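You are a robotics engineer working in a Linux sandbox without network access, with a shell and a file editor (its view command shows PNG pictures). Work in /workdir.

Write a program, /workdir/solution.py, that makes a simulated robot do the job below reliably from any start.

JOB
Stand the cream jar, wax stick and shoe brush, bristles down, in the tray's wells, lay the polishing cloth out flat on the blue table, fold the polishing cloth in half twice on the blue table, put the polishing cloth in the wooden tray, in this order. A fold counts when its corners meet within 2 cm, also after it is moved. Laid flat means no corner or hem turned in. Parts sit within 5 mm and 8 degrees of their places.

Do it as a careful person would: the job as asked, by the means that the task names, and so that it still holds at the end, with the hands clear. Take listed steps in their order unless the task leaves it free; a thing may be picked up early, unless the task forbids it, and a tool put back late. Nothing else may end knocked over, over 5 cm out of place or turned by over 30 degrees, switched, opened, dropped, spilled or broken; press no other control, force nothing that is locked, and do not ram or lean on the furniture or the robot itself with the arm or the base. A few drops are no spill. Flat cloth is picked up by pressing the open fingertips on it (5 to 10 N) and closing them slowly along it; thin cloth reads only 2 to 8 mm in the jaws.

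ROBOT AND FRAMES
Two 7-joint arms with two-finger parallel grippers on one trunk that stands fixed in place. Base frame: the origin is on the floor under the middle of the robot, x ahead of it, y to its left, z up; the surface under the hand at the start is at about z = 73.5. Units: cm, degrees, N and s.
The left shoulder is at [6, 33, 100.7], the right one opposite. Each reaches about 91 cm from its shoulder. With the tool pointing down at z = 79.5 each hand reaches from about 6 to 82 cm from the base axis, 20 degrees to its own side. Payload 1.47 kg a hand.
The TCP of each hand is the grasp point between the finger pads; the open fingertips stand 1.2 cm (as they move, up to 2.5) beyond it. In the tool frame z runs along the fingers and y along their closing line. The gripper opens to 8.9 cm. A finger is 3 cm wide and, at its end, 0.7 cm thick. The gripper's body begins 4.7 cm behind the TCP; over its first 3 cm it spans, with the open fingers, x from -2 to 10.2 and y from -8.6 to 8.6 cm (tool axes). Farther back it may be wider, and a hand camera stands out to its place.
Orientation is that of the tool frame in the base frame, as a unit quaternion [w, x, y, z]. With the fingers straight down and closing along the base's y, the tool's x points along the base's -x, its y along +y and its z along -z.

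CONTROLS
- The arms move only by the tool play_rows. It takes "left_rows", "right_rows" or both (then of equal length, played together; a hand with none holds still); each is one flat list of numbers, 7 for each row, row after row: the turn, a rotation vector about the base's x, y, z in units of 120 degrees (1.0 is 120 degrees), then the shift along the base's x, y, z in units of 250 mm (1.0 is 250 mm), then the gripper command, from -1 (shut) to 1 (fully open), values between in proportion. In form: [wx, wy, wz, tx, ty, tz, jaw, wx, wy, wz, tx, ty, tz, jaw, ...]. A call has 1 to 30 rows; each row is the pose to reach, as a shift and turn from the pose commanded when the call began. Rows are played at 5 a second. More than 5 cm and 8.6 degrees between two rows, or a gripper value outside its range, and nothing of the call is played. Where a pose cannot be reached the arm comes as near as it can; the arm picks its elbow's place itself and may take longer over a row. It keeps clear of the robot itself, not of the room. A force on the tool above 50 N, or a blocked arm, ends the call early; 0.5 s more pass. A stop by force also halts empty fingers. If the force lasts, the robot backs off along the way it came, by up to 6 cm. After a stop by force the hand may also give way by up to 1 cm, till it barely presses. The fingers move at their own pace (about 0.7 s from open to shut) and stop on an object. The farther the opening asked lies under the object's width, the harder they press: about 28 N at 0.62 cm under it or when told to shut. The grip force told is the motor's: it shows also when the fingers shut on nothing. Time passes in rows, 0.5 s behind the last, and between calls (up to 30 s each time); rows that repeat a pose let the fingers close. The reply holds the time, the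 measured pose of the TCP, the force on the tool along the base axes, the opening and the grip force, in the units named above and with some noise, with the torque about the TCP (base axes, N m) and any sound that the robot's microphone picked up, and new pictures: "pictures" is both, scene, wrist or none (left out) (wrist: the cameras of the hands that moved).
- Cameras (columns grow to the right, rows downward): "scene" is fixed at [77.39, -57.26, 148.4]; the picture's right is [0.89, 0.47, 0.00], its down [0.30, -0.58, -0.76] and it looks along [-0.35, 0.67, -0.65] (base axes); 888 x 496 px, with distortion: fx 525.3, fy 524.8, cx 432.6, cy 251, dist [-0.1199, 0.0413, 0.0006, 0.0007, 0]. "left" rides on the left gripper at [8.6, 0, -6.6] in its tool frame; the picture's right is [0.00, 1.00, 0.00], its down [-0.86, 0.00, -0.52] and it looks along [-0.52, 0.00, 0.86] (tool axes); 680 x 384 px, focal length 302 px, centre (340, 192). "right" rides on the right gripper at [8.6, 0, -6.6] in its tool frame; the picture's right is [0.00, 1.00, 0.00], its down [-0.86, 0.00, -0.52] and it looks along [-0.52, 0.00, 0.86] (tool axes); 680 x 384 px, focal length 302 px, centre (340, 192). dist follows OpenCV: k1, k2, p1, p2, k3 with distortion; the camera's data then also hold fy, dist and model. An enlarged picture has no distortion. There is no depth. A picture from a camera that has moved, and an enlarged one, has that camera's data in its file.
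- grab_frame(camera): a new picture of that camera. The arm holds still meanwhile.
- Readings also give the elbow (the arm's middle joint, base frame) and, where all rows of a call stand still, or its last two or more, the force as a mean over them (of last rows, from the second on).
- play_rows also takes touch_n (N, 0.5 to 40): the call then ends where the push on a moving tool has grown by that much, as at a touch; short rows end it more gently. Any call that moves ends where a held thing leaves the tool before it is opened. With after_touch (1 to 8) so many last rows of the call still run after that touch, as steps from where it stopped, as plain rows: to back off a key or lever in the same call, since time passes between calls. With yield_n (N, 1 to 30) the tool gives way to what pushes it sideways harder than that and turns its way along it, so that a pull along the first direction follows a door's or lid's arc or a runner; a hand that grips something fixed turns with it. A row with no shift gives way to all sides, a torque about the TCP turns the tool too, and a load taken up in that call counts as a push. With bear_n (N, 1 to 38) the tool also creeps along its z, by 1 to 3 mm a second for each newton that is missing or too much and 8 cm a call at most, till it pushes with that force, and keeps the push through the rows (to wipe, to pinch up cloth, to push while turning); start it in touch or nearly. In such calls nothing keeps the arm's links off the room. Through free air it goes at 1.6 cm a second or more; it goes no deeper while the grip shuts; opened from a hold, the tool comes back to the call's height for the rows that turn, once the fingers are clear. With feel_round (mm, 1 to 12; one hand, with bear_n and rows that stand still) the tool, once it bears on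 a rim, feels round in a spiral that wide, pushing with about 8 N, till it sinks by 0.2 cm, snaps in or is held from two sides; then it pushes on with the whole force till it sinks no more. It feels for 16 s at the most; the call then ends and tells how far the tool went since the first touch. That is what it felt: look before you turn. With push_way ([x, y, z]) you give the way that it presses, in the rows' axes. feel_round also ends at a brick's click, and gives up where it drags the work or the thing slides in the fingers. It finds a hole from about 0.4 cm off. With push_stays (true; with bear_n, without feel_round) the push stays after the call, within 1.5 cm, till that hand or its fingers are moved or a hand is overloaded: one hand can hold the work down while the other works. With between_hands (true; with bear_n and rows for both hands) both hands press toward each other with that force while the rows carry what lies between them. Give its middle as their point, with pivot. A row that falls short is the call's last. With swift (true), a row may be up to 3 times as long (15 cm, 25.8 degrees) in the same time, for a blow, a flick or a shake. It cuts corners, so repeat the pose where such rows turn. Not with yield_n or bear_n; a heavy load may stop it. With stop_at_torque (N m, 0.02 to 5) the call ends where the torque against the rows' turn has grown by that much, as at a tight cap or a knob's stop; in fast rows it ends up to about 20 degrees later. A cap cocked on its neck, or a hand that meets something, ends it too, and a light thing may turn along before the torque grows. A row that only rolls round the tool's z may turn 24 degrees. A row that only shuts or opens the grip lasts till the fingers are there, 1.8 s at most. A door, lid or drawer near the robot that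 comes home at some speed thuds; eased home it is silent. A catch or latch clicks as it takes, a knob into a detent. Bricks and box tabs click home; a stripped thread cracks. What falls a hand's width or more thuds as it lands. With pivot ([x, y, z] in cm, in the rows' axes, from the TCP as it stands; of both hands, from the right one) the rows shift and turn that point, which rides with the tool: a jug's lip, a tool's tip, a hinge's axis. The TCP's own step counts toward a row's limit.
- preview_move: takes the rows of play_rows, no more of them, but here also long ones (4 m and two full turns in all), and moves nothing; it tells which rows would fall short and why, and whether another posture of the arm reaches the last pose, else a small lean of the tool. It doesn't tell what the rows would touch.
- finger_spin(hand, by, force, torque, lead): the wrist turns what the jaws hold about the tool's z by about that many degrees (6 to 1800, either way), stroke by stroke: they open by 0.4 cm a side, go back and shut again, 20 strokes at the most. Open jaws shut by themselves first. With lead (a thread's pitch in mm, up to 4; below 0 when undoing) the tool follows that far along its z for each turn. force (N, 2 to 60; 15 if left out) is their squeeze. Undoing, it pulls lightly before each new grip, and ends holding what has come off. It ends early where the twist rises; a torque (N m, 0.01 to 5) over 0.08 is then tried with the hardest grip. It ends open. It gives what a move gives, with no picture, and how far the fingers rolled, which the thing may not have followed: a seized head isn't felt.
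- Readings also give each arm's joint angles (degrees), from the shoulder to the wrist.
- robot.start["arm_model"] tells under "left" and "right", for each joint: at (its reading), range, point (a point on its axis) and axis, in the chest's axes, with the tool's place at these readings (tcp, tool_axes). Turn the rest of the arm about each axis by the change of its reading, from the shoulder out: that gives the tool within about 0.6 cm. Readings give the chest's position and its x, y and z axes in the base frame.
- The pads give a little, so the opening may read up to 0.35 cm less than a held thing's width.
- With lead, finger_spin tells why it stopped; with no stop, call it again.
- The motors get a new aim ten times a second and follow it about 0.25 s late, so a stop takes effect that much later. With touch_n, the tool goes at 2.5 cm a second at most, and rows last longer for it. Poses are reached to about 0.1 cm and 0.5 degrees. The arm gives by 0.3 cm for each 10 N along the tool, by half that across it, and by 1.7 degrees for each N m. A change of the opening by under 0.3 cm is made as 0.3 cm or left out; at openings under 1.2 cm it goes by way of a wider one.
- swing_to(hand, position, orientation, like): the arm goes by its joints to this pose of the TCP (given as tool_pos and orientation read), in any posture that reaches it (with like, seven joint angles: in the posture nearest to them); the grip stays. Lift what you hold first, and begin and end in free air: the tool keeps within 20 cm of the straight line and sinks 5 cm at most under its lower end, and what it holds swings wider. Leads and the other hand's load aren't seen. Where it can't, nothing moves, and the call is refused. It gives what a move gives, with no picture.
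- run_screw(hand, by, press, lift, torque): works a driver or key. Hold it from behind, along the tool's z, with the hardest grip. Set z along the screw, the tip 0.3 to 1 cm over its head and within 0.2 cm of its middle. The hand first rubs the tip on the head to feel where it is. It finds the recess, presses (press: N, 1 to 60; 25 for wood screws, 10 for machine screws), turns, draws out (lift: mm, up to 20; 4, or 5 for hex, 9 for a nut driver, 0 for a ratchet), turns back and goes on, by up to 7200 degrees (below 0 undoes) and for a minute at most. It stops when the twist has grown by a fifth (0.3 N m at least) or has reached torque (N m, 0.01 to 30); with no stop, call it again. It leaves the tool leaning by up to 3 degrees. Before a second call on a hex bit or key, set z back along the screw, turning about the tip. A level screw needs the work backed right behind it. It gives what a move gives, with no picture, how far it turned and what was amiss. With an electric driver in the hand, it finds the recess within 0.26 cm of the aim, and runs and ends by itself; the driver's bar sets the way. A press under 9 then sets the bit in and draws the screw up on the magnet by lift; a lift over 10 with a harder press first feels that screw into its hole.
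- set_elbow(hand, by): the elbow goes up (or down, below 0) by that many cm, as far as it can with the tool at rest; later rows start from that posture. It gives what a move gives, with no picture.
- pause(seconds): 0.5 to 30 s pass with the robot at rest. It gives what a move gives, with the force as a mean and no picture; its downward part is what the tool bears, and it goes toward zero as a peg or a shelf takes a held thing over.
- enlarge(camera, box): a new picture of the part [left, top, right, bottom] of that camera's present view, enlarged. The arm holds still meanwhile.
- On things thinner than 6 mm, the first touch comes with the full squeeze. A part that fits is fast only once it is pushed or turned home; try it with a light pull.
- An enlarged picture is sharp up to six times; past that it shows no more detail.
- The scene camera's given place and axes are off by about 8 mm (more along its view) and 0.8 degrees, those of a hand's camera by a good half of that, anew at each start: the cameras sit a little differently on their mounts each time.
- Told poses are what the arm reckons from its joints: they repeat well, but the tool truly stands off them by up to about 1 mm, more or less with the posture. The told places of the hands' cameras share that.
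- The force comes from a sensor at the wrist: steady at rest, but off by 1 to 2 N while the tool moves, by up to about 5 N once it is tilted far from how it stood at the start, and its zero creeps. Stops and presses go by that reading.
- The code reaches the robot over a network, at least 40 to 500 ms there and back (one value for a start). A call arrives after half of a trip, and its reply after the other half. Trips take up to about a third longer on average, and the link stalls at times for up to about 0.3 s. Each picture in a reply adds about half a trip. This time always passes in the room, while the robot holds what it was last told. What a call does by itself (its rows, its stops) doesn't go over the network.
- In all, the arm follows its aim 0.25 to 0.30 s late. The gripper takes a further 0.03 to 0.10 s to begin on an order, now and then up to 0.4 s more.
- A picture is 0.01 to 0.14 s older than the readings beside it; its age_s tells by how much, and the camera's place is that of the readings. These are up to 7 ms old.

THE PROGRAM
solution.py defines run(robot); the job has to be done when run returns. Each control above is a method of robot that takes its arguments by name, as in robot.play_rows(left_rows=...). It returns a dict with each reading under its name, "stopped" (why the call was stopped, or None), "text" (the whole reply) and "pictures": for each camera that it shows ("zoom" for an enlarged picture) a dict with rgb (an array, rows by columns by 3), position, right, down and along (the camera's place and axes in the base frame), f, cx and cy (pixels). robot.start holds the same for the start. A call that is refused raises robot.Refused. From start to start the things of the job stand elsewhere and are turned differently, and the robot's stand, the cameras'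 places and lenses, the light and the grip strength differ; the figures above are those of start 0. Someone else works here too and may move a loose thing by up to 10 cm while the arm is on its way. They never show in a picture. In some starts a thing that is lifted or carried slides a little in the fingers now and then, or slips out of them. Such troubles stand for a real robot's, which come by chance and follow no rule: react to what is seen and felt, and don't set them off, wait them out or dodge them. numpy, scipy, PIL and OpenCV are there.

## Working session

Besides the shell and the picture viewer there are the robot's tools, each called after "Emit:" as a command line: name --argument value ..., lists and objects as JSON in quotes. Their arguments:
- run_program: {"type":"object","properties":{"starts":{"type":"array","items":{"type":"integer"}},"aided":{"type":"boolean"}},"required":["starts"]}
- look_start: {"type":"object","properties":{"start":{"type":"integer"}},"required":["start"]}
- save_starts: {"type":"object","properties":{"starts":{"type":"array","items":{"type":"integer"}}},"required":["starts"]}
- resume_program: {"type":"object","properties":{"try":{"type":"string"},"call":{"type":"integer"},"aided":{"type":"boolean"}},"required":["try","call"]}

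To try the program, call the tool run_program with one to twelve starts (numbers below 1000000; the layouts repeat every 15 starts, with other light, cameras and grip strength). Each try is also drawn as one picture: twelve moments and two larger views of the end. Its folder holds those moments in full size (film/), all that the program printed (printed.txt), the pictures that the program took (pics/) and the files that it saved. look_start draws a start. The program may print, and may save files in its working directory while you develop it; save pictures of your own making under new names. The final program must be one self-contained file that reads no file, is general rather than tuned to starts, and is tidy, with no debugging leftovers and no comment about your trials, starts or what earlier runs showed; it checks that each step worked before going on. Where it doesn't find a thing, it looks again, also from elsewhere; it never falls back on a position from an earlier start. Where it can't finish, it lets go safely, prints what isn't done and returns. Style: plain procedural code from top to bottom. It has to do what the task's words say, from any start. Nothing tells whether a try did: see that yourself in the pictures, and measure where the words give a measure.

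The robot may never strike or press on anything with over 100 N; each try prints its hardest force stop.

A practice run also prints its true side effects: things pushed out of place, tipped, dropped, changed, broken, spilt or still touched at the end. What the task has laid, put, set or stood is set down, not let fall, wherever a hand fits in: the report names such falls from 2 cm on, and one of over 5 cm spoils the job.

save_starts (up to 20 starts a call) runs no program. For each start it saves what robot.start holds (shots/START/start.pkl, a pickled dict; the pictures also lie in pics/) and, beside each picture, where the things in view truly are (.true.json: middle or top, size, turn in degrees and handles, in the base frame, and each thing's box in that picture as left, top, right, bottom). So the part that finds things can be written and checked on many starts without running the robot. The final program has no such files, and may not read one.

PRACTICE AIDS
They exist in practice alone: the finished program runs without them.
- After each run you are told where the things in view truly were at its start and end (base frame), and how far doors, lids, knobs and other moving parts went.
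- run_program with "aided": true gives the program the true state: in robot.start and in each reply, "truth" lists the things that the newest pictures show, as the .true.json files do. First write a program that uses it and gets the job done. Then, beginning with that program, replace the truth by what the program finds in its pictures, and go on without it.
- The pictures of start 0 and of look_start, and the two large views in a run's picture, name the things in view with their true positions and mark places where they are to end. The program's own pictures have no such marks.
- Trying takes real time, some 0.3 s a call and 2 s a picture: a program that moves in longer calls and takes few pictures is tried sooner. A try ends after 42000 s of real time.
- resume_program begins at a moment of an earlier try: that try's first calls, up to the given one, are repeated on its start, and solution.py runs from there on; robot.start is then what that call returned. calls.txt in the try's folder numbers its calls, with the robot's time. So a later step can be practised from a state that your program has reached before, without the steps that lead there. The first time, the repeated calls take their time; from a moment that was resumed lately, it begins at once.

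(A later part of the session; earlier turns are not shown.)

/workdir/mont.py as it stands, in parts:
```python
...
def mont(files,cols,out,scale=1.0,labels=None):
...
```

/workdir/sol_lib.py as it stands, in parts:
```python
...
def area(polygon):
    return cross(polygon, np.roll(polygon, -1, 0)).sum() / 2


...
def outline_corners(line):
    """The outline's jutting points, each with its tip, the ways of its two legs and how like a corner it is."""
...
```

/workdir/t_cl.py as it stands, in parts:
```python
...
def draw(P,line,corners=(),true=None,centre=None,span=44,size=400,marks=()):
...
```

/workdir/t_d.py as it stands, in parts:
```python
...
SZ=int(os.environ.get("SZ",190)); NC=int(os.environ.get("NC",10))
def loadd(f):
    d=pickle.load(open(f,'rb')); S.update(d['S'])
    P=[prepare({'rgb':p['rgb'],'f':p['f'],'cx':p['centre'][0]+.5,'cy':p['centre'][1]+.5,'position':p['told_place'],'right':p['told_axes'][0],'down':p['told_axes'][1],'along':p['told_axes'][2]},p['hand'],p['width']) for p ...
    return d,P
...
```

```bash
cd /workdir && cat src/b_vision.py
```

```text
# ---------------------------------------------------------------- cameras

def take_picture(hand):
    """A picture from a hand's camera, with what is needed to measure in it."""
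    reply = S["robot"].grab_frame(camera=hand)
    S['calls'] = S.get('calls', 0) + 1; S['truth'] = reply.get('truth', [])  #DBG
    return prepare(reply["pictures"][hand], hand, opening(hand))


def prepare(raw, hand, width):
    rgb = np.ascontiguousarray(raw["rgb"])
    picture = {"hand": hand, "width": width, "rgb": rgb, "f": raw["f"],
               "centre": np.array([raw["cx"], raw["cy"]]) - 0.5,
               "told_place": np.array(raw["position"], float),
               "told_axes": np.array([raw["right"], raw["down"], raw["along"]], float)}
    picture["log"] = np.log(cv2.GaussianBlur(rgb.astype(np.float32), (0, 0), 0.8) + 12)
    picture["clear"] = ~finger_mask(picture)
    picture['n'] = S.get('calls', 0)  #DBG
    return picture


def camera_of(picture, mount=None):
    """The camera's place and axes, corrected for how it sits on its mount."""
    mount = S["mount"][picture["hand"]] if mount is None else mount
    turn = Rotation.from_rotvec(np.radians(mount[3:])).as_matrix()
    return picture["told_place"] + mount[:3] @ picture["told_axes"], turn @ picture["told_axes"]


def project(picture, points, mount=None):
    place, axes = camera_of(picture, mount)
    seen = (np.asarray(points) - place) @ axes.T
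    return seen[..., :2] / np.maximum(seen[..., 2:], 0.1) * picture["f"] + picture["centre"]


def on_level(picture, pixels, height):
    """Where the rays through these pixels meet the level at this height over the table."""
    place, axes = camera_of(picture)
    flat = (np.asarray(pixels, float) - picture["centre"]) / picture["f"]
    rays = flat @ axes[:2] + axes[2]
    return place + rays * (S["z"] + height - place[2]) / np.minimum(rays[..., 2:], -0.05)


def sample(image, pixels):
    """The image's values at these pixels; zero outside it."""
    grid = np.asarray(pixels, np.float32).reshape(-1, pixels.shape[-2], 2)
    values = cv2.remap(np.asarray(image, np.float32), grid, None, cv2.INTER_LINEAR)
    return values.reshape(pixels.shape[:-1] + image.shape[2:])


def hull_mask(picture, points, grow=0):
    mask = np.zeros(picture["rgb"].shape[:2], np.uint8)
    pixels = np.clip(project(picture, points), -3000, 3000)
    cv2.fillConvexPoly(mask, cv2.convexHull(np.round(pixels).astype(np.int32)), 1)
    return (cv2.dilate(mask, np.ones((2 * grow + 1,) * 2, np.uint8)) if grow else mask) > 0


def finger_mask(picture):
    """The pixels that the camera's own fingers may cover."""
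    right, down, along = picture["told_axes"]
    sin, cos = np.sin(np.radians(CAMERA_PITCH)), np.cos(np.radians(CAMERA_PITCH))
    axes = np.array([-cos * down - sin * along, right, cos * along - sin * down])
    half, tip = picture["width"] / 2, tip_length(picture["width"])
    mask = np.zeros(picture["rgb"].shape[:2], bool)
    for side in (-1, 1):
        finger = np.array([[x, side * (half + y), tip - back] for x in (-1.5, 1.45)
                           for back, thick in ((0.1, 0.6), (1.5, 1.1), (5.0, 1.9), (6.2, 2.6)) for y in (0, thick)])
        mask |= hull_mask(picture, picture["told_place"] + (finger - CAMERA_IN_TOOL) @ axes,
                          grow=4 if S["mount"][picture["hand"]].any() else 16)
    return mask


def view_pose(xy, height, heading=0.0, slant=0.0):
    """The pose whose camera looks at this spot from this height, slanting back by so much."""
    lean = (CAMERA_PITCH - slant) * way(heading)
    place = at_height(np.asarray(xy[:2]) + height * np.tan(np.radians(slant)) * way(heading), height)
    return pose(place - tool_axes(heading, lean) @ CAMERA_IN_TOOL, heading, lean)


def hues(picture):
    """Per pixel: how much redder than green, and how much greener than blue."""
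    log = picture["log"]
    return log[..., 0] - log[..., 1], log[..., 1] - log[..., 2]


def measure_cast(picture):
    """The camera's colour cast, from how the lit blue table looks in it."""
    warm, yellow = hues(picture)
    blue = picture["clear"] & (warm < -0.07) & (yellow < 0.12)
    if blue.sum() < 3000:
        return np.zeros(2)
    lit = blue & (picture["log"][..., 2] >= np.percentile(picture["log"][..., 2][blue], 60))
    return (np.array([np.median(warm[lit]), np.median(yellow[lit])]) - [-0.23, -0.12]) * [0.4, 0.9]


def colours(picture):
    """Masks of the blue table, the yellow cloth, red, wood and pale things."""
    if "blue" not in picture:
        cast = S["cast"][picture["hand"]]
        warm, yellow = (hue - part for hue, part in zip(hues(picture), cast))
        clear = picture["clear"]
        picture["blue"] = clear & (warm < -0.035) & (yellow < 0.25)
        picture["red"] = clear & (warm > 0.12) & (warm - yellow > 0.2)
        picture["cloth"] = clear & (yellow > 0.45 + 0.45 * np.maximum(warm, 0))
        picture["glaring"] = clear & (picture["log"][..., 1] > 5.35) & (warm < 0.09)
        picture["not blue"] = clear & ((yellow > 0.24) | (picture["log"][..., 0] > 5.3) & (warm + yellow > 0.03))
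        rest = clear & ~picture["blue"] & ~picture["cloth"] & ~picture["red"]
        picture["pale"] = rest & (warm < 0.13) & (yellow < 0.36) & (picture["log"][..., 1] > 4.2)
        picture["wood"] = rest & (warm > 0.04) & (yellow > 0.14)
    return picture


def find_edges(picture, points, tangents, reach):
    """Look across a model's edge for the picture's edge: its pixels, normals and strength."""
    pixels = project(picture, points)
    along = unit(project(picture, points + 0.05 * tangents) - pixels)
    normals = along[:, ::-1] * [1, -1]
    steps = np.arange(-reach - 1.0, reach + 1.01, 0.5)
    lines = pixels[:, None] + normals[:, None] * steps[:, None]
    profile = sum(sample(picture["log"], lines + k * along[:, None]) for k in (-1.5, 0, 1.5)) / 3
    slope = np.diff(np.exp(profile / 2), axis=1)
    grey = slope.mean(2, keepdims=True)
    slope = np.hypot(grey[..., 0], 1.5 * length(slope - grey))
    middles = (steps[1:] + steps[:-1]) / 2
    peaks = (slope[:, 1:-1] >= slope[:, :-2]) & (slope[:, 1:-1] >= slope[:, 2:])
    best = np.argmax(peaks * slope[:, 1:-1] * np.exp(-0.7 * (middles[1:-1] / reach) ** 2), axis=1) + 1
    before, peak, after = (slope[np.arange(len(best)), best + k] for k in (-1, 0, 1))
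    offset = middles[best] + 0.25 * np.clip((after - before) / np.maximum(2 * peak - before - after, 1e-6), -1, 1)
    seen = sample(picture["clear"], lines).min(1) > 0.99
    strength = np.clip((peak - 0.04) / 0.12, 0, 1) * peaks.any(1)
    return pixels + normals * offset[:, None], normals, np.where(seen, strength, -1.0)


# ---------------------------------------------------------------- table and tray

def outline(corners, spacing):
    """Points along a closed polygon, with its direction at each."""
    points, tangents = [], []
    for a, b in zip(corners, np.roll(corners, -1, 0)):
        count = max(1, int(round(length(b - a) / spacing)))
        points += [a + (b - a) * (i + 0.5) / count for i in range(count)]
        tangents += [unit(b - a)] * count
    return np.array(points), np.array(tangents)


def tray_rims():
    rims = [outline(rectangle((0, 0), TRAY_SIZE), 1.0), outline(rectangle(BAY_MIDDLE, (BAY_SIZE,) * 2), 1.0),
            outline(rectangle(WELLS["shoe brush"], (3.8, 8.9)), 0.5),
            outline(circle(WELLS["cream jar"], 2.37), 1.0), outline(circle(WELLS["wax stick"], 1.27, 16), 1.0)]
    return [np.pad(np.vstack(part), ((0, 0), (0, 1))) for part in zip(*rims)]


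def on_tray(points, height=TRAY_HEIGHT, tray=None):
    """Base coordinates of points that are given along the tray's own axes."""
    x, y, turn = S["tray"] if tray is None else tray
    points = np.asarray(points, float)[..., :2]
    return points @ about(UP, turn).T[:2] + [x, y, S["z"] + height]


def map_points(low, high, cell, height):
    xs, ys = np.arange(low[0], high[0], cell), np.arange(low[1], high[1], cell)
    return np.stack(np.broadcast_arrays(xs[:, None], ys[None], S["z"] + height), -1)


def search_tray(pictures):
    """The tray's rough place and turn: where its rims meet the most edges."""
    cell = 0.25
    grid = map_points((25, -55), (95, 55), cell, TRAY_HEIGHT)
    slopes, seen = 0.0, 0.0
    for picture in pictures:
        pixels = project(picture, grid)
        clear = ndimage.minimum_filter(sample(picture["clear"], pixels), 7) > 0.99
        level = cv2.GaussianBlur(sample(picture["log"][..., 0], pixels), (0, 0), 1.0)
        slope = np.stack(np.gradient(level), -1)
        slopes = slopes + slope / np.hypot(length(slope), 0.04)[..., None] * clear[..., None]
        seen = seen + clear
    slopes = slopes / np.maximum(seen, 1)[..., None]
    points, tangents = tray_rims()
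    outside = np.abs(points[:, :2] / TRAY_SIZE).max(1) > 0.499
    best = (-np.inf, None)
    for turn in np.arange(-180, 180, 2.0):
        spin = about(UP, turn)[:2, :2]
        cells = np.round(points[:, :2] @ spin.T / cell).astype(int) + 70
        normals = (tangents[:, [1, 0]] * [1, -1]) @ spin.T * np.where(outside, -1, 1)[:, None]
        kernel = np.zeros((141, 141, 2), np.float32)
        np.add.at(kernel, tuple(cells.T), normals)
        score = sum(cv2.filter2D(slopes[..., k].astype(np.float32), -1, kernel[..., k],
                                 borderType=cv2.BORDER_CONSTANT) for k in (0, 1))
        if score.max() > best[0]:
            best = (score.max(), [*grid[np.unravel_index(score.argmax(), score.shape)][:2], turn])
    note('search_tray', best[0] / len(points), np.array(best[1]))  #DBG
    return np.array(best[1])


def fit_tray(pictures, tray, calibrate=False, reaches=(6, 4, 2.5, 2)):
    """Refine the tray's place, and the cameras' mounts if asked; also tells the share that fits."""
    points, tangents = tray_rims()
    hands = sorted({picture["hand"] for picture in pictures}) if calibrate else []
    start = np.concatenate([tray, *[S["mount"][hand] for hand in hands]])
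    values = start.copy()

    def misfit(trial):
        mounts = {hand: trial[3 + 6 * i:9 + 6 * i] for i, hand in enumerate(hands)}
        rims = on_tray(points, tray=trial[:3])
        errors = [((project(picture, rims, mounts.get(picture["hand"])) - found) * normals).sum(1)
                  * np.maximum(strength, 0) for picture, (found, normals, strength) in zip(pictures, edges)]
        return np.concatenate([*errors, 0.1 * (trial[:3] - start[:3]), trial[3:]])

    for reach in reaches:
        rims, turned = on_tray(points, tray=values[:3]), tangents @ about(UP, values[2]).T
        edges = [find_edges(picture, rims, turned, reach) for picture in pictures]
        values = least_squares(misfit, values, loss="cauchy", f_scale=reach / 4, max_nfev=12).x
        S["mount"].update({hand: values[3 + 6 * i:9 + 6 * i] for i, hand in enumerate(hands)})
    strength = np.concatenate([edge[2] for edge in edges])
    fits = (np.abs(misfit(values)[:len(strength)]) < 1.0) & (strength > 0.5)
    return values[:3], fits.sum() / max((strength >= 0).sum(), 40)


def measure_table(pictures):
    """The blue table's lowest and highest x and y."""
    grid = map_points((20, -70), (105, 70), 0.4, 0.0)
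    blue = np.any([sample(colours(picture)["blue"], project(picture, grid)) > 0.5 for picture in pictures], 0)
    labels, count = ndimage.label(ndimage.binary_opening(blue, iterations=2))
    if not count:
        return None
    spots = grid[labels == np.argmax(np.bincount(labels[labels > 0]))][:, :2]
    return np.percentile(spots, [0.1, 99.9], axis=0) + [[-0.2], [0.2]]


def near_edge(pictures):
    """The x of the table's near edge, as exactly as these pictures show it."""
    x, ys = S["table"][0][0], np.arange(S["table"][0][1] + 3, S["table"][1][1] - 3, 0.5)
    for reach in (14, 3):
        points, spots = np.stack(np.broadcast_arrays(x, ys, S["z"]), -1), []
        for picture in pictures:
            found, _, strength = find_edges(picture, points, np.array([0.0, 1.0, 0.0]), reach)
            spots += list(on_level(picture, found[strength > 0.5], 0.0)[:, 0])
        x = np.median(spots) if len(spots) > 20 else x
    note('near edge', x, len(spots))  #DBG
    return x


# ---------------------------------------------------------------- finding the three things
# A thing's frame is (middle of its foot, its axes).

def rounded_block(size, radius, low, high):
    corners = rectangle((0, 0), np.array(size) - 2 * radius)
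    return np.vstack([lathe((0.4 * radius, low), (radius, low + 0.6 * radius), (radius, high - radius),
                            (0.75 * radius, high - 0.3 * radius), (0.1 * radius, high))[::2] + [*corner, 0]
                      for corner in corners])


# The convex parts of each thing, from the top down; the colour is that of the part named by "tinted".
THINGS = {
    "cream jar": {"width": 4.4, "span": 4.4, "height": 4.0, "grip": 3.1, "colour": "pale", "tinted": 0,
                  "parts": [lathe((2.25, 3.95)), lathe((2.2, 0.0), (2.25, 3.95))]},
    "wax stick": {"width": 2.2, "span": 2.2, "height": 5.8, "grip": 3.0, "colour": "red", "tinted": 1,
                  "parts": [lathe((0.93, 3.9), (0.93, 5.2), (0.58, 5.8)), lathe((1.1, 0.0), (1.1, 3.9))]},
    "shoe brush": {"width": 3.4, "span": 8.5, "height": 3.5, "grip": 2.8, "colour": "wood", "tinted": 0,
                   "parts": [rounded_block((8.5, 3.43), 0.6, 1.7, 3.5),
                             np.vstack([np.c_[rectangle((0, 0), (7.9, 2.9)), [z] * 4] for z in (0.0, 1.7)])]},
}


def placed(points, frame):
    return frame[0] + np.asarray(points) @ frame[1].T


def middle_of(name, frame):
    return placed(UP * THINGS[name]["height"] / 2, frame)


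def silhouette(picture, points, count=48):
    """Points along the outline of a convex body as this picture shows it, with directions."""
    order = cv2.convexHull(project(picture, points).astype(np.float32), returnPoints=False)[:, 0]
    corners = points[np.append(order, order[0])]
    run = np.append(0, np.cumsum(length(np.diff(project(picture, corners), axis=0))))
    marks = (np.arange(count) + 0.5) * run[-1] / count
    side = np.clip(np.searchsorted(run, marks) - 1, 0, len(order) - 1)
    share = ((marks - run[side]) / np.maximum(run[side + 1] - run[side], 1e-6))[:, None]
    return corners[side] * (1 - share) + corners[side + 1] * share, unit(corners[side + 1] - corners[side])


def appearance(name, picture, frame, hidden=0.0):
    """The thing's visible edges, as points and directions, and the pixels that should have its colour."""
    covered, edges, masks = np.zeros_like(picture["clear"]), [], []
    for part in THINGS[name]["parts"]:
        body = placed(np.maximum(part, [-9, -9, hidden]), frame)
        points, tangents = silhouette(picture, body)
        edges.append(np.c_[points, tangents][sample(covered, project(picture, points)) < 0.5])
        masks.append(hull_mask(picture, body) & ~covered & picture["clear"])
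        covered |= hull_mask(picture, body, grow=1)
    return *np.hsplit(np.vstack(edges), 2), masks[THINGS[name]["tinted"]]


def agreement(name, picture, frame, hidden=0.0):
    """How well the picture shows the thing at this frame, by edges all round it and by colour: 0 to 1."""
    points, tangents, tinted = appearance(name, picture, frame, hidden)
    middle, pixels = middle_of(name, frame), project(picture, points)
    tolerance = max(1.4, 0.08 * picture["f"] / length(middle - picture["told_place"]))
    found, _, strength = find_edges(picture, points, tangents, tolerance + 1)
    fits = (length(found - pixels) < tolerance) & (strength > 0.4)
    sectors = np.floor(np.arctan2(*(pixels - pixels.mean(0)).T) * 4 / np.pi) % 8
    shares = sorted(fits[own].mean() for own in [(sectors == k) & (strength >= 0) for k in range(8)] if own.sum() > 1)
    if len(shares) < 3:
        return 0.0
    coloured = colours(picture)[THINGS[name]["colour"]][tinted].sum() / max(tinted.sum(), 10)
    return (np.mean(shares) + np.mean(shares[:(len(shares) + 1) // 3])) / 2 * min(1.0, 0.15 + coloured / 0.5)


def fit_thing(name, pictures, frame, shifts, turns=(), slack=0.8, hidden=0.0):
    """Move a thing's frame along and about these axes till its outline fits; also tells how well."""
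    shifts, turns = np.reshape(shifts, (-1, 3)), np.reshape(turns, (-1, 3))
    middle = middle_of(name, frame)

    def moved(values):
        turn = Rotation.from_rotvec(values[len(shifts):] @ turns / 4).as_matrix()
        return middle + values[:len(shifts)] @ shifts + turn @ (frame[0] - middle), turn @ frame[1]

    def misfit(values):
        trial = moved(values)
        return np.concatenate([((project(picture, placed(own, trial)) - found) * normals).sum(1)
                               * np.maximum(strength, 0)
                               for picture, own, found, normals, strength in edges] + [0.6 * values])

    values = np.zeros(len(shifts) + len(turns))
    scale = max(picture["f"] / length(middle - picture["told_place"]) for picture in pictures)
    for reach in np.maximum(np.array([1, 0.7, 0.4, 0.2, 0.1]) * slack * scale, 2.0):
        current, edges = moved(values), []
        for picture in pictures:
            points, tangents, _ = appearance(name, picture, current, hidden)
            edges.append((picture, (points - current[0]) @ current[1], *find_edges(picture, points, tangents, reach)))
        values = least_squares(misfit, values, loss="cauchy", f_scale=reach / 4, max_nfev=6).x
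    return moved(values), np.mean([agreement(name, picture, moved(values), hidden) for picture in pictures])


def fit_standing(name, pictures, frame, slacks=(0.3, 0.9), hidden=0.0):
    turns = [UP] if name == "shoe brush" else []
    return max((fit_thing(name, pictures, frame, np.eye(3)[:2], turns, slack, hidden) for slack in slacks),
               key=lambda fit: fit[1])


def over_tray(points, margin=0.0, middle=(0.0, 0.0), size=TRAY_SIZE):
    local = (np.asarray(points)[..., :2] - S["tray"][:2]) @ about(UP, S["tray"][2])[:2, :2]
    return (np.abs(local - middle) < np.array(size) / 2 + margin).all(-1)


def over_bay(points, margin=0.0):
    return over_tray(points, margin, BAY_MIDDLE, BAY_SIZE)


def over_table(points, margin=0.0):
    xy = np.asarray(points)[..., :2]
    return ((xy > S["table"][0] - margin) & (xy < S["table"][1] + margin)).all(-1)


def standing_guesses(name, picture):
    """Frames at which the thing may stand on the table, by its colour and the outline of its top."""
    thing, cell = THINGS[name], 0.2
    mask = colours(picture)[thing["colour"]]
    if name == "wax stick":
        count, _, stats, middles = cv2.connectedComponentsWithStats(mask.astype(np.uint8))
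        spots = [on_level(picture, middles[i], 1.8) for i in range(1, count) if stats[i, 4] >= 8]
        return [(at_height(spot, 0), np.eye(3)) for spot in spots if over_table(spot, np.array([0, 4]))][:6]
    grid = map_points(S["table"][0] - 10, S["table"][1] + 10, cell, thing["height"] - 0.2)
    pixels = project(picture, grid)
    level = cv2.GaussianBlur(sample(picture["log"], pixels), (0, 0), 0.8)
    down, across = np.gradient(level, axis=(0, 1))
    tensor = np.stack([(down * down).sum(-1), (down * across).sum(-1), (across * across).sum(-1)], -1)
    tensor = (tensor / (tensor[..., :1] + tensor[..., 2:] + 0.006)).astype(np.float32)
    inside = sample(mask, pixels)
    top = circle((0, 0), 2.2, 40) if name == "cream jar" else rectangle((0, 0), (8.4, 3.3))
    scores, turns = [], np.arange(0, 180, 6.0 if name == "shoe brush" else 180.0)
    for turn in turns:
        corners = top @ about(UP, turn)[:2, :2].T
        points, tangents = outline(corners, 0.3)
        rim, body = np.zeros((51, 51, 3), np.float32), np.zeros((51, 51), np.float32)
        np.add.at(rim, tuple(np.round(points / cell).astype(int).T + 25),
                  np.c_[tangents[:, 1] ** 2, -2 * tangents[:, 0] * tangents[:, 1], tangents[:, 0] ** 2])
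        cv2.fillConvexPoly(body, np.round(0.8 * corners[:, ::-1] / cell).astype(np.int32) + 25, 1.0)
        edge = sum(cv2.filter2D(tensor[..., k], -1, rim[..., k]) for k in range(3)) / len(points)
        scores.append(edge * cv2.filter2D(inside, -1, body / body.sum()))
    score = np.max(scores, 0) * (over_table(grid, np.array([-1, 5])) & ~over_tray(grid))
    peaks = np.argwhere((score == ndimage.maximum_filter(score, 15)) & (score > 0.2))
    peaks = sorted(map(tuple, peaks), key=lambda peak: -score[peak])[:3]
    return [(at_height(grid[peak], 0), about(UP, turns[np.argmax([s[peak] for s in scores])])) for peak in peaks]


def in_view(picture, point, margin=15):
    pixel = project(picture, point)
    size = np.array(picture["clear"].shape[::-1])
    return bool((pixel > margin).all() and (pixel < size - margin).all()
                and picture["clear"][int(pixel[1]), int(pixel[0])])


def search_thing(name, pictures, least=0.33):
    """The frame of the thing where these pictures show it best, or None."""
    found = []
    for picture in pictures:
        for guess in standing_guesses(name, picture):
            frame, quality = fit_standing(name, [picture], guess)
            others = [other for other in pictures if other is not picture and in_view(other, middle_of(name, frame))]
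            if others and quality > 0.3:
                quality = 0.6 * quality + 0.4 * fit_standing(name, others, frame, [0.5])[1]
            misses = sum(length(spot - frame[0]) < 2.0 for spot in S["misses"])
            found += [(frame, quality - 0.1 * ~over_table(frame[0]) - 0.15 * misses)] if quality > least else []
    note('search', name, *[(f[0][:2], round(float(q), 2)) for f, q in found])  #DBG
    return max(found, key=lambda fit: fit[1], default=[None])[0]
```

```bash
cd /workdir && cat src/c_items.py; cat build.py ed.py lg.sh v3.py t_d.py
```

```text
# ---------------------------------------------------------------- getting to know the place

def look_down():
    """Pictures of the whole table from above, one from each hand."""
    move({hand: [raised(hand, 18.0), view_pose((62.0, SIDE[hand] * 20.0), 42.0)] for hand in HANDS},
         step=4.8, widths=dict.fromkeys(HANDS, FULL_OPEN), settle=2)
    for hand in HANDS:
        S["posture"].setdefault(hand, list(S["now"][hand + "_joint angles"]))
        unwind(hand)
    return [take_picture(hand) for hand in HANDS]


def free_spot(pictures, near, radius):
    """The spot closest to this one with so much bare blue table all round it, or None."""
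    grid = map_points(*S["table"], 0.5, 0.0)
    blue = np.any([sample(colours(picture)["blue"], project(picture, grid)) > 0.5 for picture in pictures], 0)
    room = 0.5 * ndimage.distance_transform_edt(np.pad(ndimage.median_filter(blue, 3), 1))[1:-1, 1:-1]
    spots = grid[room >= radius][:, :2]
    return spots[np.argmin(length(spots - near))] if len(spots) else None


def feel_table(spot):
    """Measure the table's height by touching it."""
    travel({"right": pose(at_height(spot, 6.0), 0.0)})
    if touch_down("right", 8.0):
        S["now"] = S["robot"].pause(seconds=0.5)
        S["z"] = tcp("right")[2] - tip_length(FULL_OPEN) - 0.03 * max(force("right")[2], 0.0)
    note('table z', S["z"], force("right"))  #DBG


def survey():
    """Find the table and the tray, and see how the cameras sit on the hands."""
    move({hand: [raised(hand, 30.0), pose(at_height((46.0, SIDE[hand] * 25.0), 33.0), 0.0)] for hand in HANDS},
         step=4.8, settle=0)
    pictures = look_down()
    S["cast"] = {picture["hand"]: measure_cast(picture) for picture in pictures}
    S["table"] = measure_table(pictures)
    if S["table"] is None:
        return False
    spot = free_spot(pictures, (45.0, -20.0), 7.0)
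    if spot is not None:
        feel_table(spot)
    S["tray"] = search_tray(pictures)
    for hand, views in (("left", [((2, -2), 18.5, -90, 10), ((1, -2), 11.0, 0, 15)]),
                        ("right", [((2, -10), 20.0, 90, 31), ((-2, -7), 11.5, 40, 20)])):
        park(OTHER[hand])
        for offset, height, heading, pitch in views:
            travel({hand: reaching(hand, at_height(S["tray"][:2] + offset, height), heading, pitch * way(heading))})
            pictures.append(take_picture(hand))
    S["tray"], quality = fit_tray(pictures, S["tray"], calibrate=True, reaches=(12, 8, 5, 3, 2, 2))
    S["table"] = measure_table(pictures[:2])
    note('survey', S["tray"], quality, S["mount"], S["table"].ravel(), S["cast"])  #DBG
    return quality > 0.3


def refresh_tray(pictures):
    """Check that the tray is where it was, else find it anew; tells whether it is seen."""
    tray, quality = fit_tray(pictures, S["tray"])
    note('tray', tray, quality)  #DBG
    if quality < 0.45:
        tray, quality = fit_tray(pictures, search_tray(pictures), reaches=(10, 6, 4, 2.5, 2))
        note('tray anew', tray, quality)  #DBG
    if quality >= 0.45:
        S["tray"] = tray
    return quality >= 0.45


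# ---------------------------------------------------------------- room among the things

def gap_to(name, frame, points):
    """The distance of each point from a thing; below zero inside it."""
    thing = THINGS[name]
    local = np.abs((points - middle_of(name, frame)) @ frame[1])
    if name == "shoe brush":
        beyond = local - np.array([thing["span"], thing["width"], thing["height"]]) / 2
    else:
        beyond = np.c_[length(local[:, :2]) - thing["width"] / 2, local[:, 2] - thing["height"] / 2]
    return length(np.maximum(beyond, 0)) + np.minimum(beyond.max(1), 0)


def clearance(points, name):
    """The least room that these points have from the tray, the other things and the surroundings."""
    gaps = [gap_to(other, frame, points) for other, frame in S["frames"].items() if other != name]
    floor = points[:, 2] - S["z"] - TRAY_HEIGHT * over_tray(points, 0.4)
    return min(np.min(gap) for gap in [*gaps, floor + 0.6, -np.max(intrusions(points), 0)])


def in_cloth(points, pictures):
    """Which points lie before the cloth in all pictures that show them, and so may lie in it."""
    inside, seen = points[:, 2] < S["z"] + 9.0, False
    for picture in pictures:
        pixels = project(picture, points)
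        shown = sample(picture["clear"], pixels) > 0.5
        inside = inside & (~shown | (sample(colours(picture)["cloth"], pixels) > 0.3))
        seen = seen | shown
    return inside & seen


# ---------------------------------------------------------------- standing the things in the wells
# A hold is a thing's frame in the axes of the tool that grips it.

def well_frame(name):
    return on_tray(WELLS[name], TRAY_FLOOR), about(UP, S["tray"][2] + 90.0)


def hold_of(frame, hand_pose):
    axes = tool_axes(*hand_pose[1:])
    return (frame[0] - hand_pose[0]) @ axes, axes.T @ frame[1]


def frame_of(hold, hand_pose):
    return in_base(hold[0], hand_pose), tool_axes(*hand_pose[1:]) @ hold[1]


def pose_for(hand, hold, frame, turn=0.0):
    """The hand's pose that brings what it holds to this frame, turned about the vertical."""
    axes = about(UP, turn) @ frame[1] @ hold[1].T
    return pose(frame[0] - axes @ hold[0], *heading_and_lean(axes, outward(hand, frame[0])))


def squared(name, hold):
    """The hold once the closing fingers have turned and centred the thing between them."""
    axes = hold[1]
    up = unit(axes[:, 2] * [1, 0, 1])
    long = np.cross([0, 1, 0], up)
    long = long * np.sign(long @ axes[:, 0]) if name == "shoe brush" else long
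    axes = np.c_[long, np.cross(up, long), up]
    grip = placed(UP * THINGS[name]["grip"], hold) * [1, 0, 1]
    return grip - up * THINGS[name]["grip"], axes


def grasp_pose(name, frame, heading, pitch, roll):
    """The pose at which the fingertips grip the thing, high enough to stay above the tray's rim."""
    lean = pitch * way(heading) + roll * way(heading + 90)
    axes, grip = tool_axes(heading, lean), placed(UP * THINGS[name]["grip"], frame)
    lowest = 2.25 if frame[1][2, 2] > 0.7 else 0.3
    depth = (grip[2] - S["z"] - lowest - 1.5 * abs(axes[2, 0])) / -axes[2, 2]
    return pose(grip + (depth - tip_length(THINGS[name]["width"])) * axes[:, 2], heading, lean)


def strain(hand, hand_pose):
    """A cost for poses near the end of the arm's reach or of the wrist's roll."""
    spare = min(spare_reach(hand, hand_pose), spare_reach(hand, shifted(hand_pose, 5 * UP)))
    if spare < 0.4:
        return np.inf
    return max(0.0, 2.5 - spare) + max(0.0, abs(hand_pose[1] - outward(hand, hand_pose[0])) - 100) / 25


def best_turn(hand, name, hold, goal):
    """The turn of the thing at its goal that suits the hand best, with its cost."""
    width = THINGS[name]["width"] + 1.4
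    points = np.vstack([finger_points(width), body_points(width)])
    options = []
    for turn in range(0, 360, 180 if name == "shoe brush" else 30):
        hand_pose = pose_for(hand, hold, goal, turn)
        room = clearance(in_base(points, hand_pose), name)
        options.append((strain(hand, hand_pose) + (np.inf if room < 0.3 else 6 * max(0.0, 0.8 - room))
                        + 0.5 * abs(way(hand_pose[1] - S["tray"][2])[0]), turn))
    return min(options)


def plan_grasp(name, frame, pictures):
    """The best hand, grasp and opening for the thing, and a spot to set it down first if need be; or None."""
    upright, best, placing = frame[1][2, 2] > 0.7, (np.inf, None), {}
    along = angle_of(frame[1][:, 0 if upright else 2])
    spot = free_spot(pictures, S["tray"][:2] + [0.0, -20.0], 7.0)
    for hand in HANDS:
        for heading in along + np.arange(0, 360, 15 if upright and name != "shoe brush" else 180):
            heading = nearest_turn(heading, outward(hand, frame[0]))
            for pitch, roll in product(range(-30, 31, 10) if upright else (-55, -45, 45, 55), range(-20, 21, 4)):
                hand_pose = grasp_pose(name, frame, heading, pitch, roll)
                cost = strain(hand, hand_pose) + (pitch / 18) ** 2 + abs(roll) / 2
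                if cost >= best[0]:
                    continue
                if (hand, pitch) not in placing:
                    hold = squared(name, hold_of(frame, hand_pose))
                    placing[hand, pitch] = best_turn(hand, name, hold, well_frame(name))[0] if upright else np.inf
                direct = abs(roll) <= 4 and placing[hand, pitch] < 8
                cost += placing[hand, pitch] if direct else np.inf if spot is None else 8
                for extra in (2.4, 1.4):
                    width = THINGS[name]["width"] + extra
                    fingers, body = (np.vstack([in_base(points, shifted(hand_pose, lift * UP)) for lift in lifts])
                                     for points, lifts in ((finger_points(width), (0, 2)), (body_points(width), (0,))))
                    room = min(clearance(fingers, name), clearance(body, name) - 0.3)
                    pushed = np.max(intrusions(body + 8 * UP))
                    total = (cost + 2.4 - extra + (np.inf if room < 0.2 else 4 * max(0.0, 0.8 - room))
                             + 0.5 * max(pushed, 0.0)
                             + 30 * in_cloth(fingers, pictures).mean() + 10 * in_cloth(body, pictures).mean())
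                    if total < best[0]:
                        best = (total, (hand, (heading, pitch, roll), width, None if direct else spot))
    note('plan', name, best)  #DBG
    return best[1]


def look_closely(hand, name, frame):
    """The thing's frame as the hand's camera now sees it, or None; also the picture."""
    picture = take_picture(hand)
    seen, quality = fit_standing(name, [picture], frame)
    note('close', name, seen[0], angle_of(seen[1][:, 0]), quality, tr(name, 'centre'), tr(name, 'yaw'))  #DBG
    if quality < 0.38:
        S["misses"].append(frame[0])
        seen = search_thing(name, [picture], least=0.6)
    return seen, picture


def pick_up(name, frame, pictures):
    """Grip the thing; gives the hand, its hold and where to set it down first, or None."""
    thing = THINGS[name]
    for _ in range(3):
        plan = plan_grasp(name, frame, pictures)
        if plan is None:
            return None
        hand, (heading, pitch, roll), width, spot = plan
        park(OTHER[hand])
        planned = frame
        for height in (thing["height"] + 4.0, thing["height"] - 1.0):
            if name == "shoe brush":
                heading = nearest_turn(angle_of(frame[1][:, 0]), heading, 180.0)
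            hover = shifted(grasp_pose(name, frame, heading, pitch, roll), height * UP)
            if height > thing["height"]:
                travel({hand: reaching(hand, *hover, spare=0.3)}, {hand: width})
            else:
                go(hand, hover, step=2.0, settle=2)
            frame, picture = look_closely(hand, name, frame)
            if frame is None:
                return None
            if length(frame[0] - planned[0]) > 1.5:
                pictures = [*pictures, picture]
                break
        else:
            break
    else:
        return None
    if name == "shoe brush":
        heading = nearest_turn(angle_of(frame[1][:, 0]), heading, 180.0)
    grasp = grasp_pose(name, frame, heading, pitch, roll)
    if go(hand, shifted(grasp, (thing["height"] - 1.5) * UP), grasp, step=0.5, touch_n=6.0) \
            and tcp(hand)[2] > grasp[0][2] + 0.5:
        return None
    set_jaws({hand: thing["width"] - 1.0}, rows=5, wait=3)
    note('gripped', opening(hand), S["now"][hand + "_grip_force"], force(hand))  #DBG
    if not holds(hand, name):
        set_jaws({hand: width})
        return None
    gripped = frame if abs(roll) > 4 else frame_of(squared(name, hold_of(frame, pose_now(hand))), pose_now(hand))
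    seen, quality = fit_thing(name, [take_picture(hand)], gripped, np.append(way(heading), 0.0), slack=0.4)
    note('hold', seen[0] - gripped[0], quality, middle_of(name, seen), tr(name, 'centre'), tr(name, 'tilt'))  #DBG
    return hand, hold_of(seen if quality > 0.45 else gripped, pose_now(hand)), spot


def holds(hand, name):
    return -0.5 < opening(hand) - THINGS[name]["width"] < 0.35


def see_hold(hand, name, hold):
    """How the thing sits in the fingers now; also the picture, with the thing masked out."""
    picture = take_picture(hand)
    axes, frame = axes_now(hand), frame_of(hold, pose_now(hand))
    same = fit_thing(name, [picture], frame, axes.T[0], slack=0.15)
    seen, quality = fit_thing(name, [picture], frame, axes.T[[0, 2]], axes.T[1], slack=0.6)
    picture["clear"] &= ~hull_mask(picture, placed(np.vstack(THINGS[name]["parts"]), frame), 10)
    note('see_hold', 'same', same[0][0] - frame[0], same[1], 'free', seen[0] - frame[0], np.degrees(np.arcsin(seen[1][:, 2] @ axes[:, 0] - frame[1][:, 2] @ axes[:, 0])), quality, 'TRUE', np.array(tr(name, 'centre') or [0, 0, 0]) - middle_of(name, frame), tr(name, 'tilt'))  #DBG
    return hold, picture


def carry(hand, name, hold, target, pictures):
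    """Lift the thing over what is in its way and bring the hand to the target; tells whether it came along."""
    start = pose_now(hand)
    foot, end = frame_of(hold, start)[0], frame_of(hold, target)[0]
    ring = circle((0, 0), THINGS[name]["span"] / 2 + 2.5, 12)
    track = (np.linspace(foot[:2], end[:2], 20)[:, None] + ring).reshape(-1, 2)
    for height in np.arange(TRAY_HEIGHT + 1.2, 11.0):
        points = np.c_[track, np.full(len(track), S["z"] + height - 0.8)]
        if clearance(points, name) > 0.3 and not in_cloth(points, pictures).any():
            break
    note('carry at', height)  #DBG
    lifted = reaching(hand, start[0] + (S["z"] + height - foot[2]) * UP, *start[1:], spare=0.3)
    over = reaching(hand, target[0] + max(0.0, S["z"] + height - end[2]) * UP, *target[1:], spare=0.3)
    return not (go(hand, lifted, step=1.5, settle=0) or not holds(hand, name)
                or go(hand, over, target, step=2.5, settle=2) or not holds(hand, name))


def lower_into(hand, target, depth):
    """Lower the thing from this depth over the target, feeling round for the well; tells whether it is in."""
    for offset in [np.zeros(2), *circle((0, 0), 0.2, 6), *circle((0, 0), 0.4, 8)]:
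        aim = shifted(target, np.append(offset, 0.0))
        go(hand, shifted(aim, depth * UP), step=1.0)
        go(hand, shifted(aim, -0.3 * UP), step=0.25, touch_n=3.0)
        note('lower', offset, tcp(hand)[2] - target[0][2], force(hand), S["now"][hand + "_torque"], opening(hand))  #DBG
        if tcp(hand)[2] - target[0][2] < 1.0:
            return True
        go(hand, shifted(pose_now(hand), 0.5 * UP), step=1.0, settle=0)
    return False


def put_in_well(hand, name, hold, pictures):
    """Carry the held thing to its well and stand it there."""
    rim = TRAY_HEIGHT - TRAY_FLOOR
    for _ in range(3):
        cost, turn = best_turn(hand, name, hold, well_frame(name))
        target = pose_for(hand, hold, well_frame(name), turn)
        if not carry(hand, name, hold, shifted(target, (rim + 1.5) * UP), pictures):
            return
        hold, picture = see_hold(hand, name, hold)
        refresh_tray([picture])
        aim = pose_for(hand, hold, well_frame(name), turn)
        if length(aim[0] - target[0]) < 1.5 and lower_into(hand, aim, rim + 0.5):
            return


def put_on_table(hand, name, hold, spot, pictures):
    """Stand the held thing on this spot, from where it can be taken with a better grasp."""
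    goal = (at_height(spot, 0.0), np.eye(3))
    target = pose_for(hand, hold, goal, best_turn(hand, name, hold, goal)[1])
    if carry(hand, name, hold, shifted(target, 2.0 * UP), pictures):
        touch_down(hand, 2.6)


def let_go(hand, width):
    set_jaws({hand: width}, rows=3)
    go(hand, raised(hand, 13.0), step=1.5)


def stands_in_well(name, pictures):
    frame, quality = fit_standing(name, pictures, well_frame(name), [0.4], hidden=2.0)
    note('in well', name, frame[0] - well_frame(name)[0], quality, tr(name, 'centre'), tr(name, 'tilt'))  #DBG
    return quality > 0.3 and length(frame[0] - well_frame(name)[0]) < 0.5


def stand_in_well(name):
    """Find the thing, carry it to its well and check that it stands there."""
    for _ in range(5):
        pictures = look_down()
        refresh_tray(pictures)
        for other in THINGS:
            frame = well_frame(other) if other in S["stood"] else search_thing(other, pictures)
            S["frames"].pop(other, None)
            S["frames"].update({} if frame is None else {other: frame})
        if name not in S["frames"]:
            continue
        picked = pick_up(name, S["frames"][name], pictures)
        if picked is None:
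            continue
        hand, hold, spot = picked
        if spot is None:
            put_in_well(hand, name, hold, pictures)
        else:
            put_on_table(hand, name, hold, spot, pictures)
        let_go(hand, THINGS[name]["width"] + 1.4)
        if spot is None and stands_in_well(name, [take_picture(hand)]):
            S["stood"].append(name)
            return True
    return False
import sys,glob,re
parts=sorted(glob.glob('src/[a-y]_*.py'))
mode=sys.argv[1] if len(sys.argv)>1 else 'dbg'
txt=''.join(open(p).read() for p in parts)
open('sol_lib.py','w').write(txt)
if mode=='final':
    txt=''.join(l for l in txt.splitlines(True) if not l.rstrip().endswith('#DBG'))
    txt=re.sub(r'\n{4,}','\n\n\n',txt)
elif mode!='dbg': txt+='\n\n'+open(mode).read()
open('solution.py','w').write(txt)
compile(txt,'solution.py','exec')
def sub(path, old, new, count=1):
    path='src/'+path
    t=open(path).read(); assert t.count(old)>=1, (path, old); open(path,'w').write(t.replace(old,new,count))
#!/bin/bash
sed 's/array//g; s/np.float64//g; s/[()]//g; s/  */ /g; s/\[ /[/g; s/ ,/,/g' runs/$1/log.txt | cut -c1-${2:-260}
import sys,glob
from t_d import *
ims=[]
for f in sorted(glob.glob(f'runs/{sys.argv[1]}/d*_see.pkl')):
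    d,P=loadd(f); line=d['line']; c=line.mean(0)
    for p in P:
        g=map_points(c-17*(1 if area(line)>300 else .6),c+17*(1 if area(line)>300 else .6),0.1*(1 if area(line)>300 else .6),0.3)
        im=sample(p['rgb'],project(p,g))[::-1,::-1,::-1]
        ims.append(cv2.resize((255*(im/255)**.7).astype('u1'),(340,340)))
mont(ims[2:],4,'tmp/a.png',1)
from t_cl import *
import pickle,os
SZ=int(os.environ.get("SZ",190)); NC=int(os.environ.get("NC",10))
def loadd(f):
    d=pickle.load(open(f,'rb')); S.update(d['S'])
    P=[prepare({'rgb':p['rgb'],'f':p['f'],'cx':p['centre'][0]+.5,'cy':p['centre'][1]+.5,'position':p['told_place'],'right':p['told_axes'][0],'down':p['told_axes'][1],'along':p['told_axes'][2]},p['hand'],p['width']) for p in d['pictures']]
    return d,P
if __name__=='__main__':
    ims=[];lab=[]
    for run in sys.argv[1:]:
        for f in sorted(glob.glob(f'runs/{run}/d*.pkl')):
            d,P=loadd(f); line=d.get('line')
            if line is None: continue
            ims.append(draw(P,line,outline_corners(line),d['truth'][0] if d.get('truth') else None,span=42,size=SZ,marks=[g[0] for g in (d.get('grasps') or {}).values()])); lab.append(f[14:-11]+' %.0f %s'%(area(line),d['truth'][1] if d.get('truth') else ''))
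        while len(ims)%NC: ims.append(np.zeros((SZ,SZ,3),'u1')); lab.append('')
    mont(ims,NC,'tmp/a.png',1,lab)
```

```bash
cd /workdir && ls runs | tail -70 | tr '\n' ' '; ls runs/020_start1 | head -30; cat t_cl.py | head -60
```

```text
008_start2 008_start21 008_start4 008_start8 008_start9 009_start0 009_start12 009_start14 009_start3 009_start8 010_start8 011_start8 012_start8 013_start8 014_start8 015_start8 016_start0 016_start1 016_start3 016_start5 016_start7 016_start8 017_start7 018_start0 018_start13 018_start3 018_start4 018_start5 018_start8 019_start5 020_start0 020_start13 020_start2 020_start3 020_start4 020_start5 020_start7 020_start8 021_start0 022_start0 023_start0 024_start0 025_start0 026_start5 027_start5 028_start5 029_start5 030_start5 031_start5 032_start5 033_start5 034_start5 035_start5 036_start5 037_start5 038_start5 039_start5 040_start5 041_start5 042_start5 043_start5 044_start5 045_start5 046_start5 047_start5 048_start5 049_start5 050_start5 051_start5 052_start5 from t_ov import *
import glob,sys,re
def draw(P,line,corners=(),true=None,centre=None,span=44,size=400,marks=()):
    c=np.array(centre if centre is not None else (line.min(0)+line.max(0))/2);k=size/span
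    g=map_points(c-span/2,c+span/2-1e-6,1/k,0.2)[::-1,::-1]
    im=sample(P[0]['rgb'],project(P[0],g))[:,:,::-1].astype('u1').copy()
    px=lambda p:tuple(np.round([(c[1]+span/2-p[1])*k-1,(c[0]+span/2-p[0])*k-1]).astype(int))
    if line is not None: cv2.polylines(im,[np.array([px(p) for p in line])],True,(0,0,255),1)
    for q in corners:
        cv2.circle(im,px(q['tip']),3,(255,0,0),-1);cv2.putText(im,'%.0f:%.1f'%(q['angle'],q['likeness']),px(q['tip']),0,0.4,(255,255,255),1)
    for i,t in enumerate(true or []): cv2.circle(im,px(t),6,(0,200,0) if t[2]<74.3 else (255,0,255),1)
    for m in marks: cv2.drawMarker(im,px(m),(0,0,0),0,10,2)
    return im
if __name__=='__main__':
  ims=[];lab=[]
  for run in sorted(glob.glob('runs/00[78]_*'))[:12]:
    run=run[5:];state(run);T=dev.truth(int(run.split('start')[1]))
    fs=sorted(glob.glob(f'runs/{run}/pics/*_[lr]*.png'))[-2:][::-1];P=[pic(run,f.split('/')[-1][:-4],8.89) for f in fs]
    line=cloth_outline(P);ims.append(draw(P,line,outline_corners(line),T['polishing cloth']['own_corners'],span=34,size=380));lab.append(run)
  mont(ims,4,'tmp/a.png',1,lab)ls: cannot access 'runs/020_start1': No such file or directory
```

```bash
cd /workdir && for r in 020_start*; do :; done; for r in runs/020_*; do echo $r $(ls $r/d*.pkl | wc -l) $(ls $r/d*flat.pkl 2>/dev/null); done; SZ=150 NC=12 python3 t_d.py 020_start0 020_start13 020_start2 020_start3 020_start4 020_start5 020_start7 020_start8
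```

```text
runs/020_start0 12
runs/020_start13 10 runs/020_start13/d217_flat.pkl
runs/020_start2 12
runs/020_start3 12
runs/020_start4 5 runs/020_start4/d121_flat.pkl
runs/020_start5 8 runs/020_start5/d171_flat.pkl
runs/020_start7 12
runs/020_start8 12
```

View /workdir/tmp/a.png

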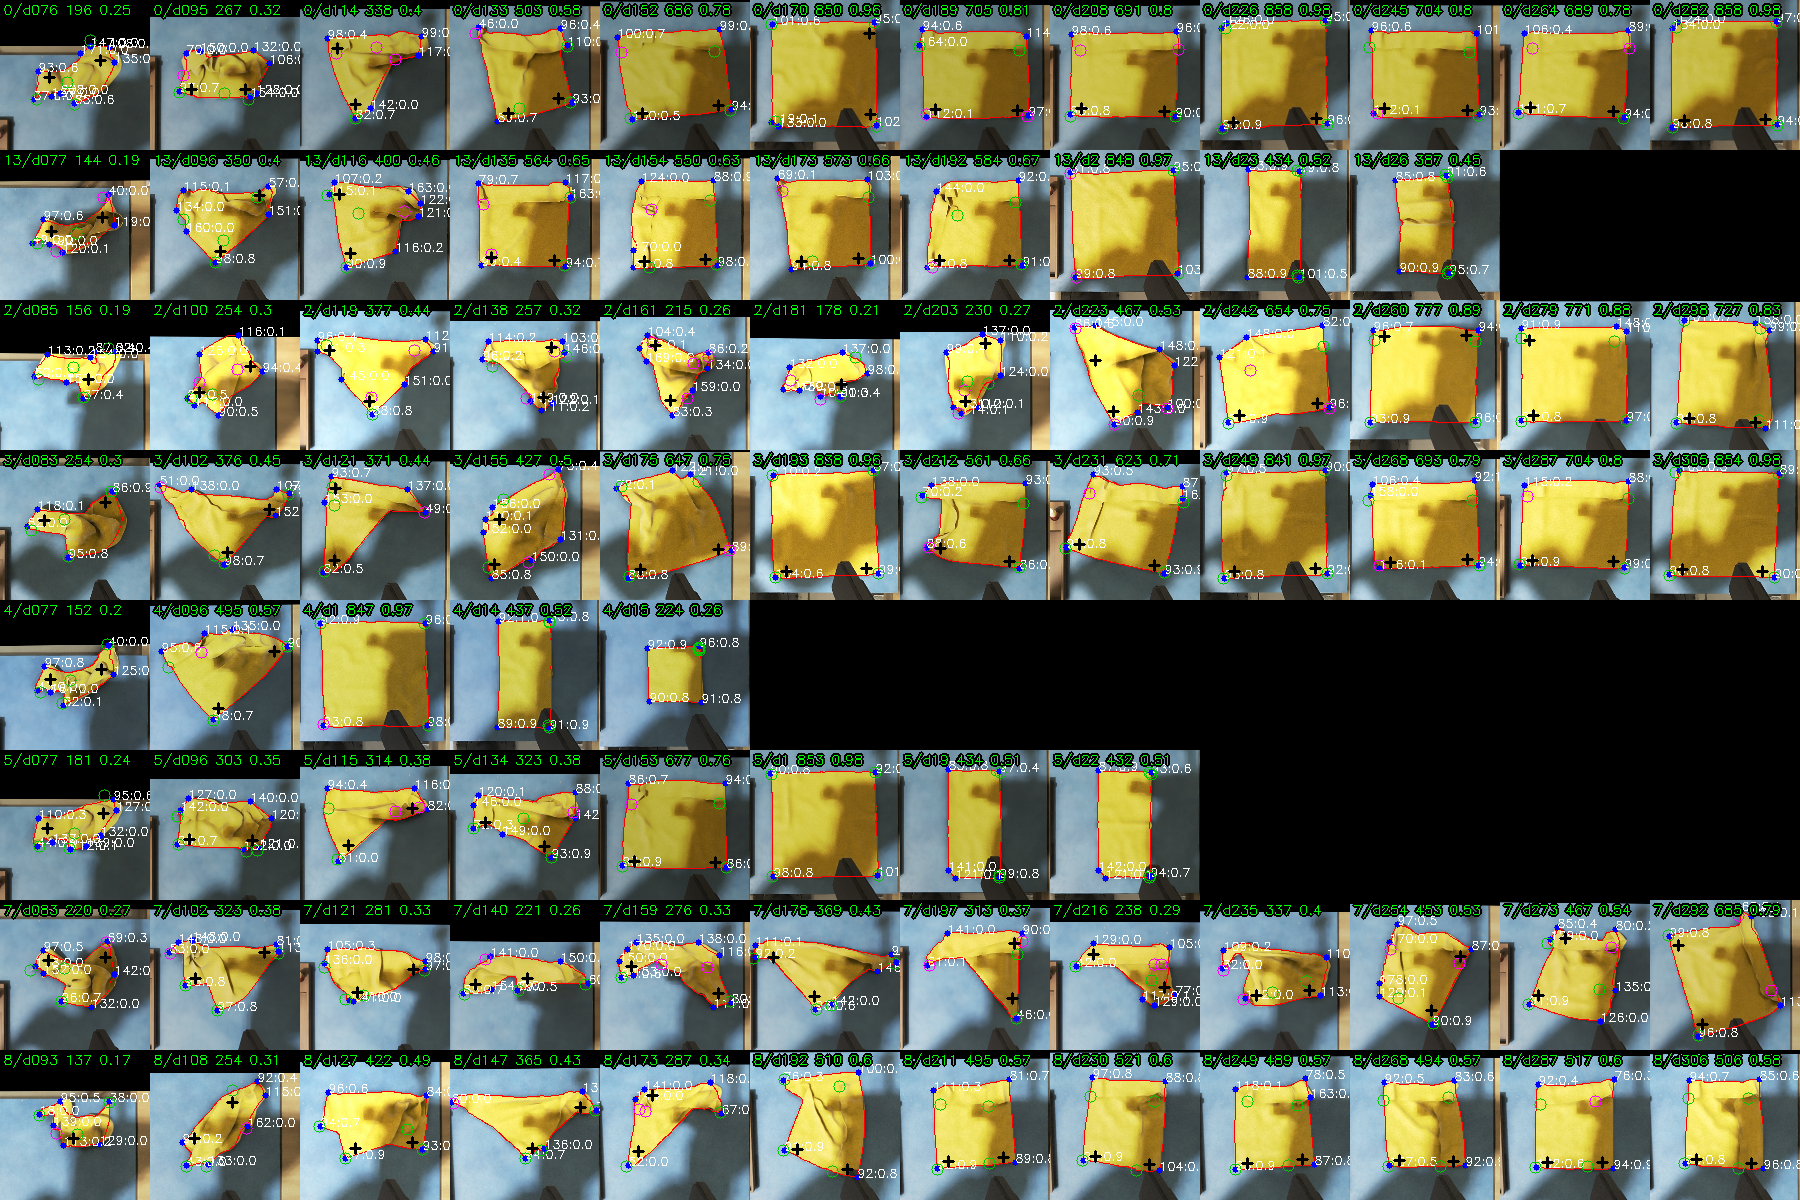

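```bash
cd /workdir && cat > t_e.py <<'EOF'
from t_d import *
ims=[];lab=[]
for a in sys.argv[1:]:
    run,lo,hi=a.split(':')
    for f in sorted(glob.glob(f'runs/{run}/d*.pkl'))[int(lo):int(hi)]:
        d,P=loadd(f); line=d.get('line')
        if line is None: continue
        ims.append(draw(P,line,outline_corners(line),d['truth'][0] if d.get('truth') else None,span=38,size=SZ,marks=[g[0] for g in (d.get('grasps') or {}).values()])); lab.append(f[14:-4]+' %.0f'%(area(line)))
mont(ims,NC,'tmp/a.png',1,lab)
EOF
SZ=300 NC=5 python3 t_e.py 020_start2:8:12 020_start3:5:6 020_start3:8:9 020_start3:11:12 020_start8:6:8 020_start0:5:6; grep -h "LAY\|taut\|lifted" runs/020_start2/log.txt | tail -12 | cut -c1-150; ls x*.py runs/025_start0
```

```text
[550/2279 #252] taut 21.38 0.24 0.24
[580/2403 #267] lifted ('left', 0.27) ('right', 0.27)
[580/2403 #267] LAY (10.0, 0.0, 33.0) True False []
[586/2439 #270] taut 20.88 0.27 0.27
[622/2581 #286] lifted ('left', 0.24) ('right', 0.24)
[622/2581 #286] LAY (10.0, 0.0, 33.0) False False []
[628/2622 #289] taut 19.24 0.24 0.24
[662/2769 #305] lifted ('left', 0.24) ('right', 0.0)
[677/2851 #312] lifted ('right', 0.0)
[691/2928 #319] lifted ('right', 0.24)
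[691/2928 #319] LAY (10.0, 0.0, 33.0) False True []
[696/2955 #322] taut 14.7 0.24 0.24
x1.py
x_head.py
xl3.py
xlib.py
xlib2.py

runs/025_start0:
calls.txt
cu_009_r2.png
cu_017_r1.png
cu_025_r3.png
film
film.png
log.txt
pics
printed.txt
solution.py
```

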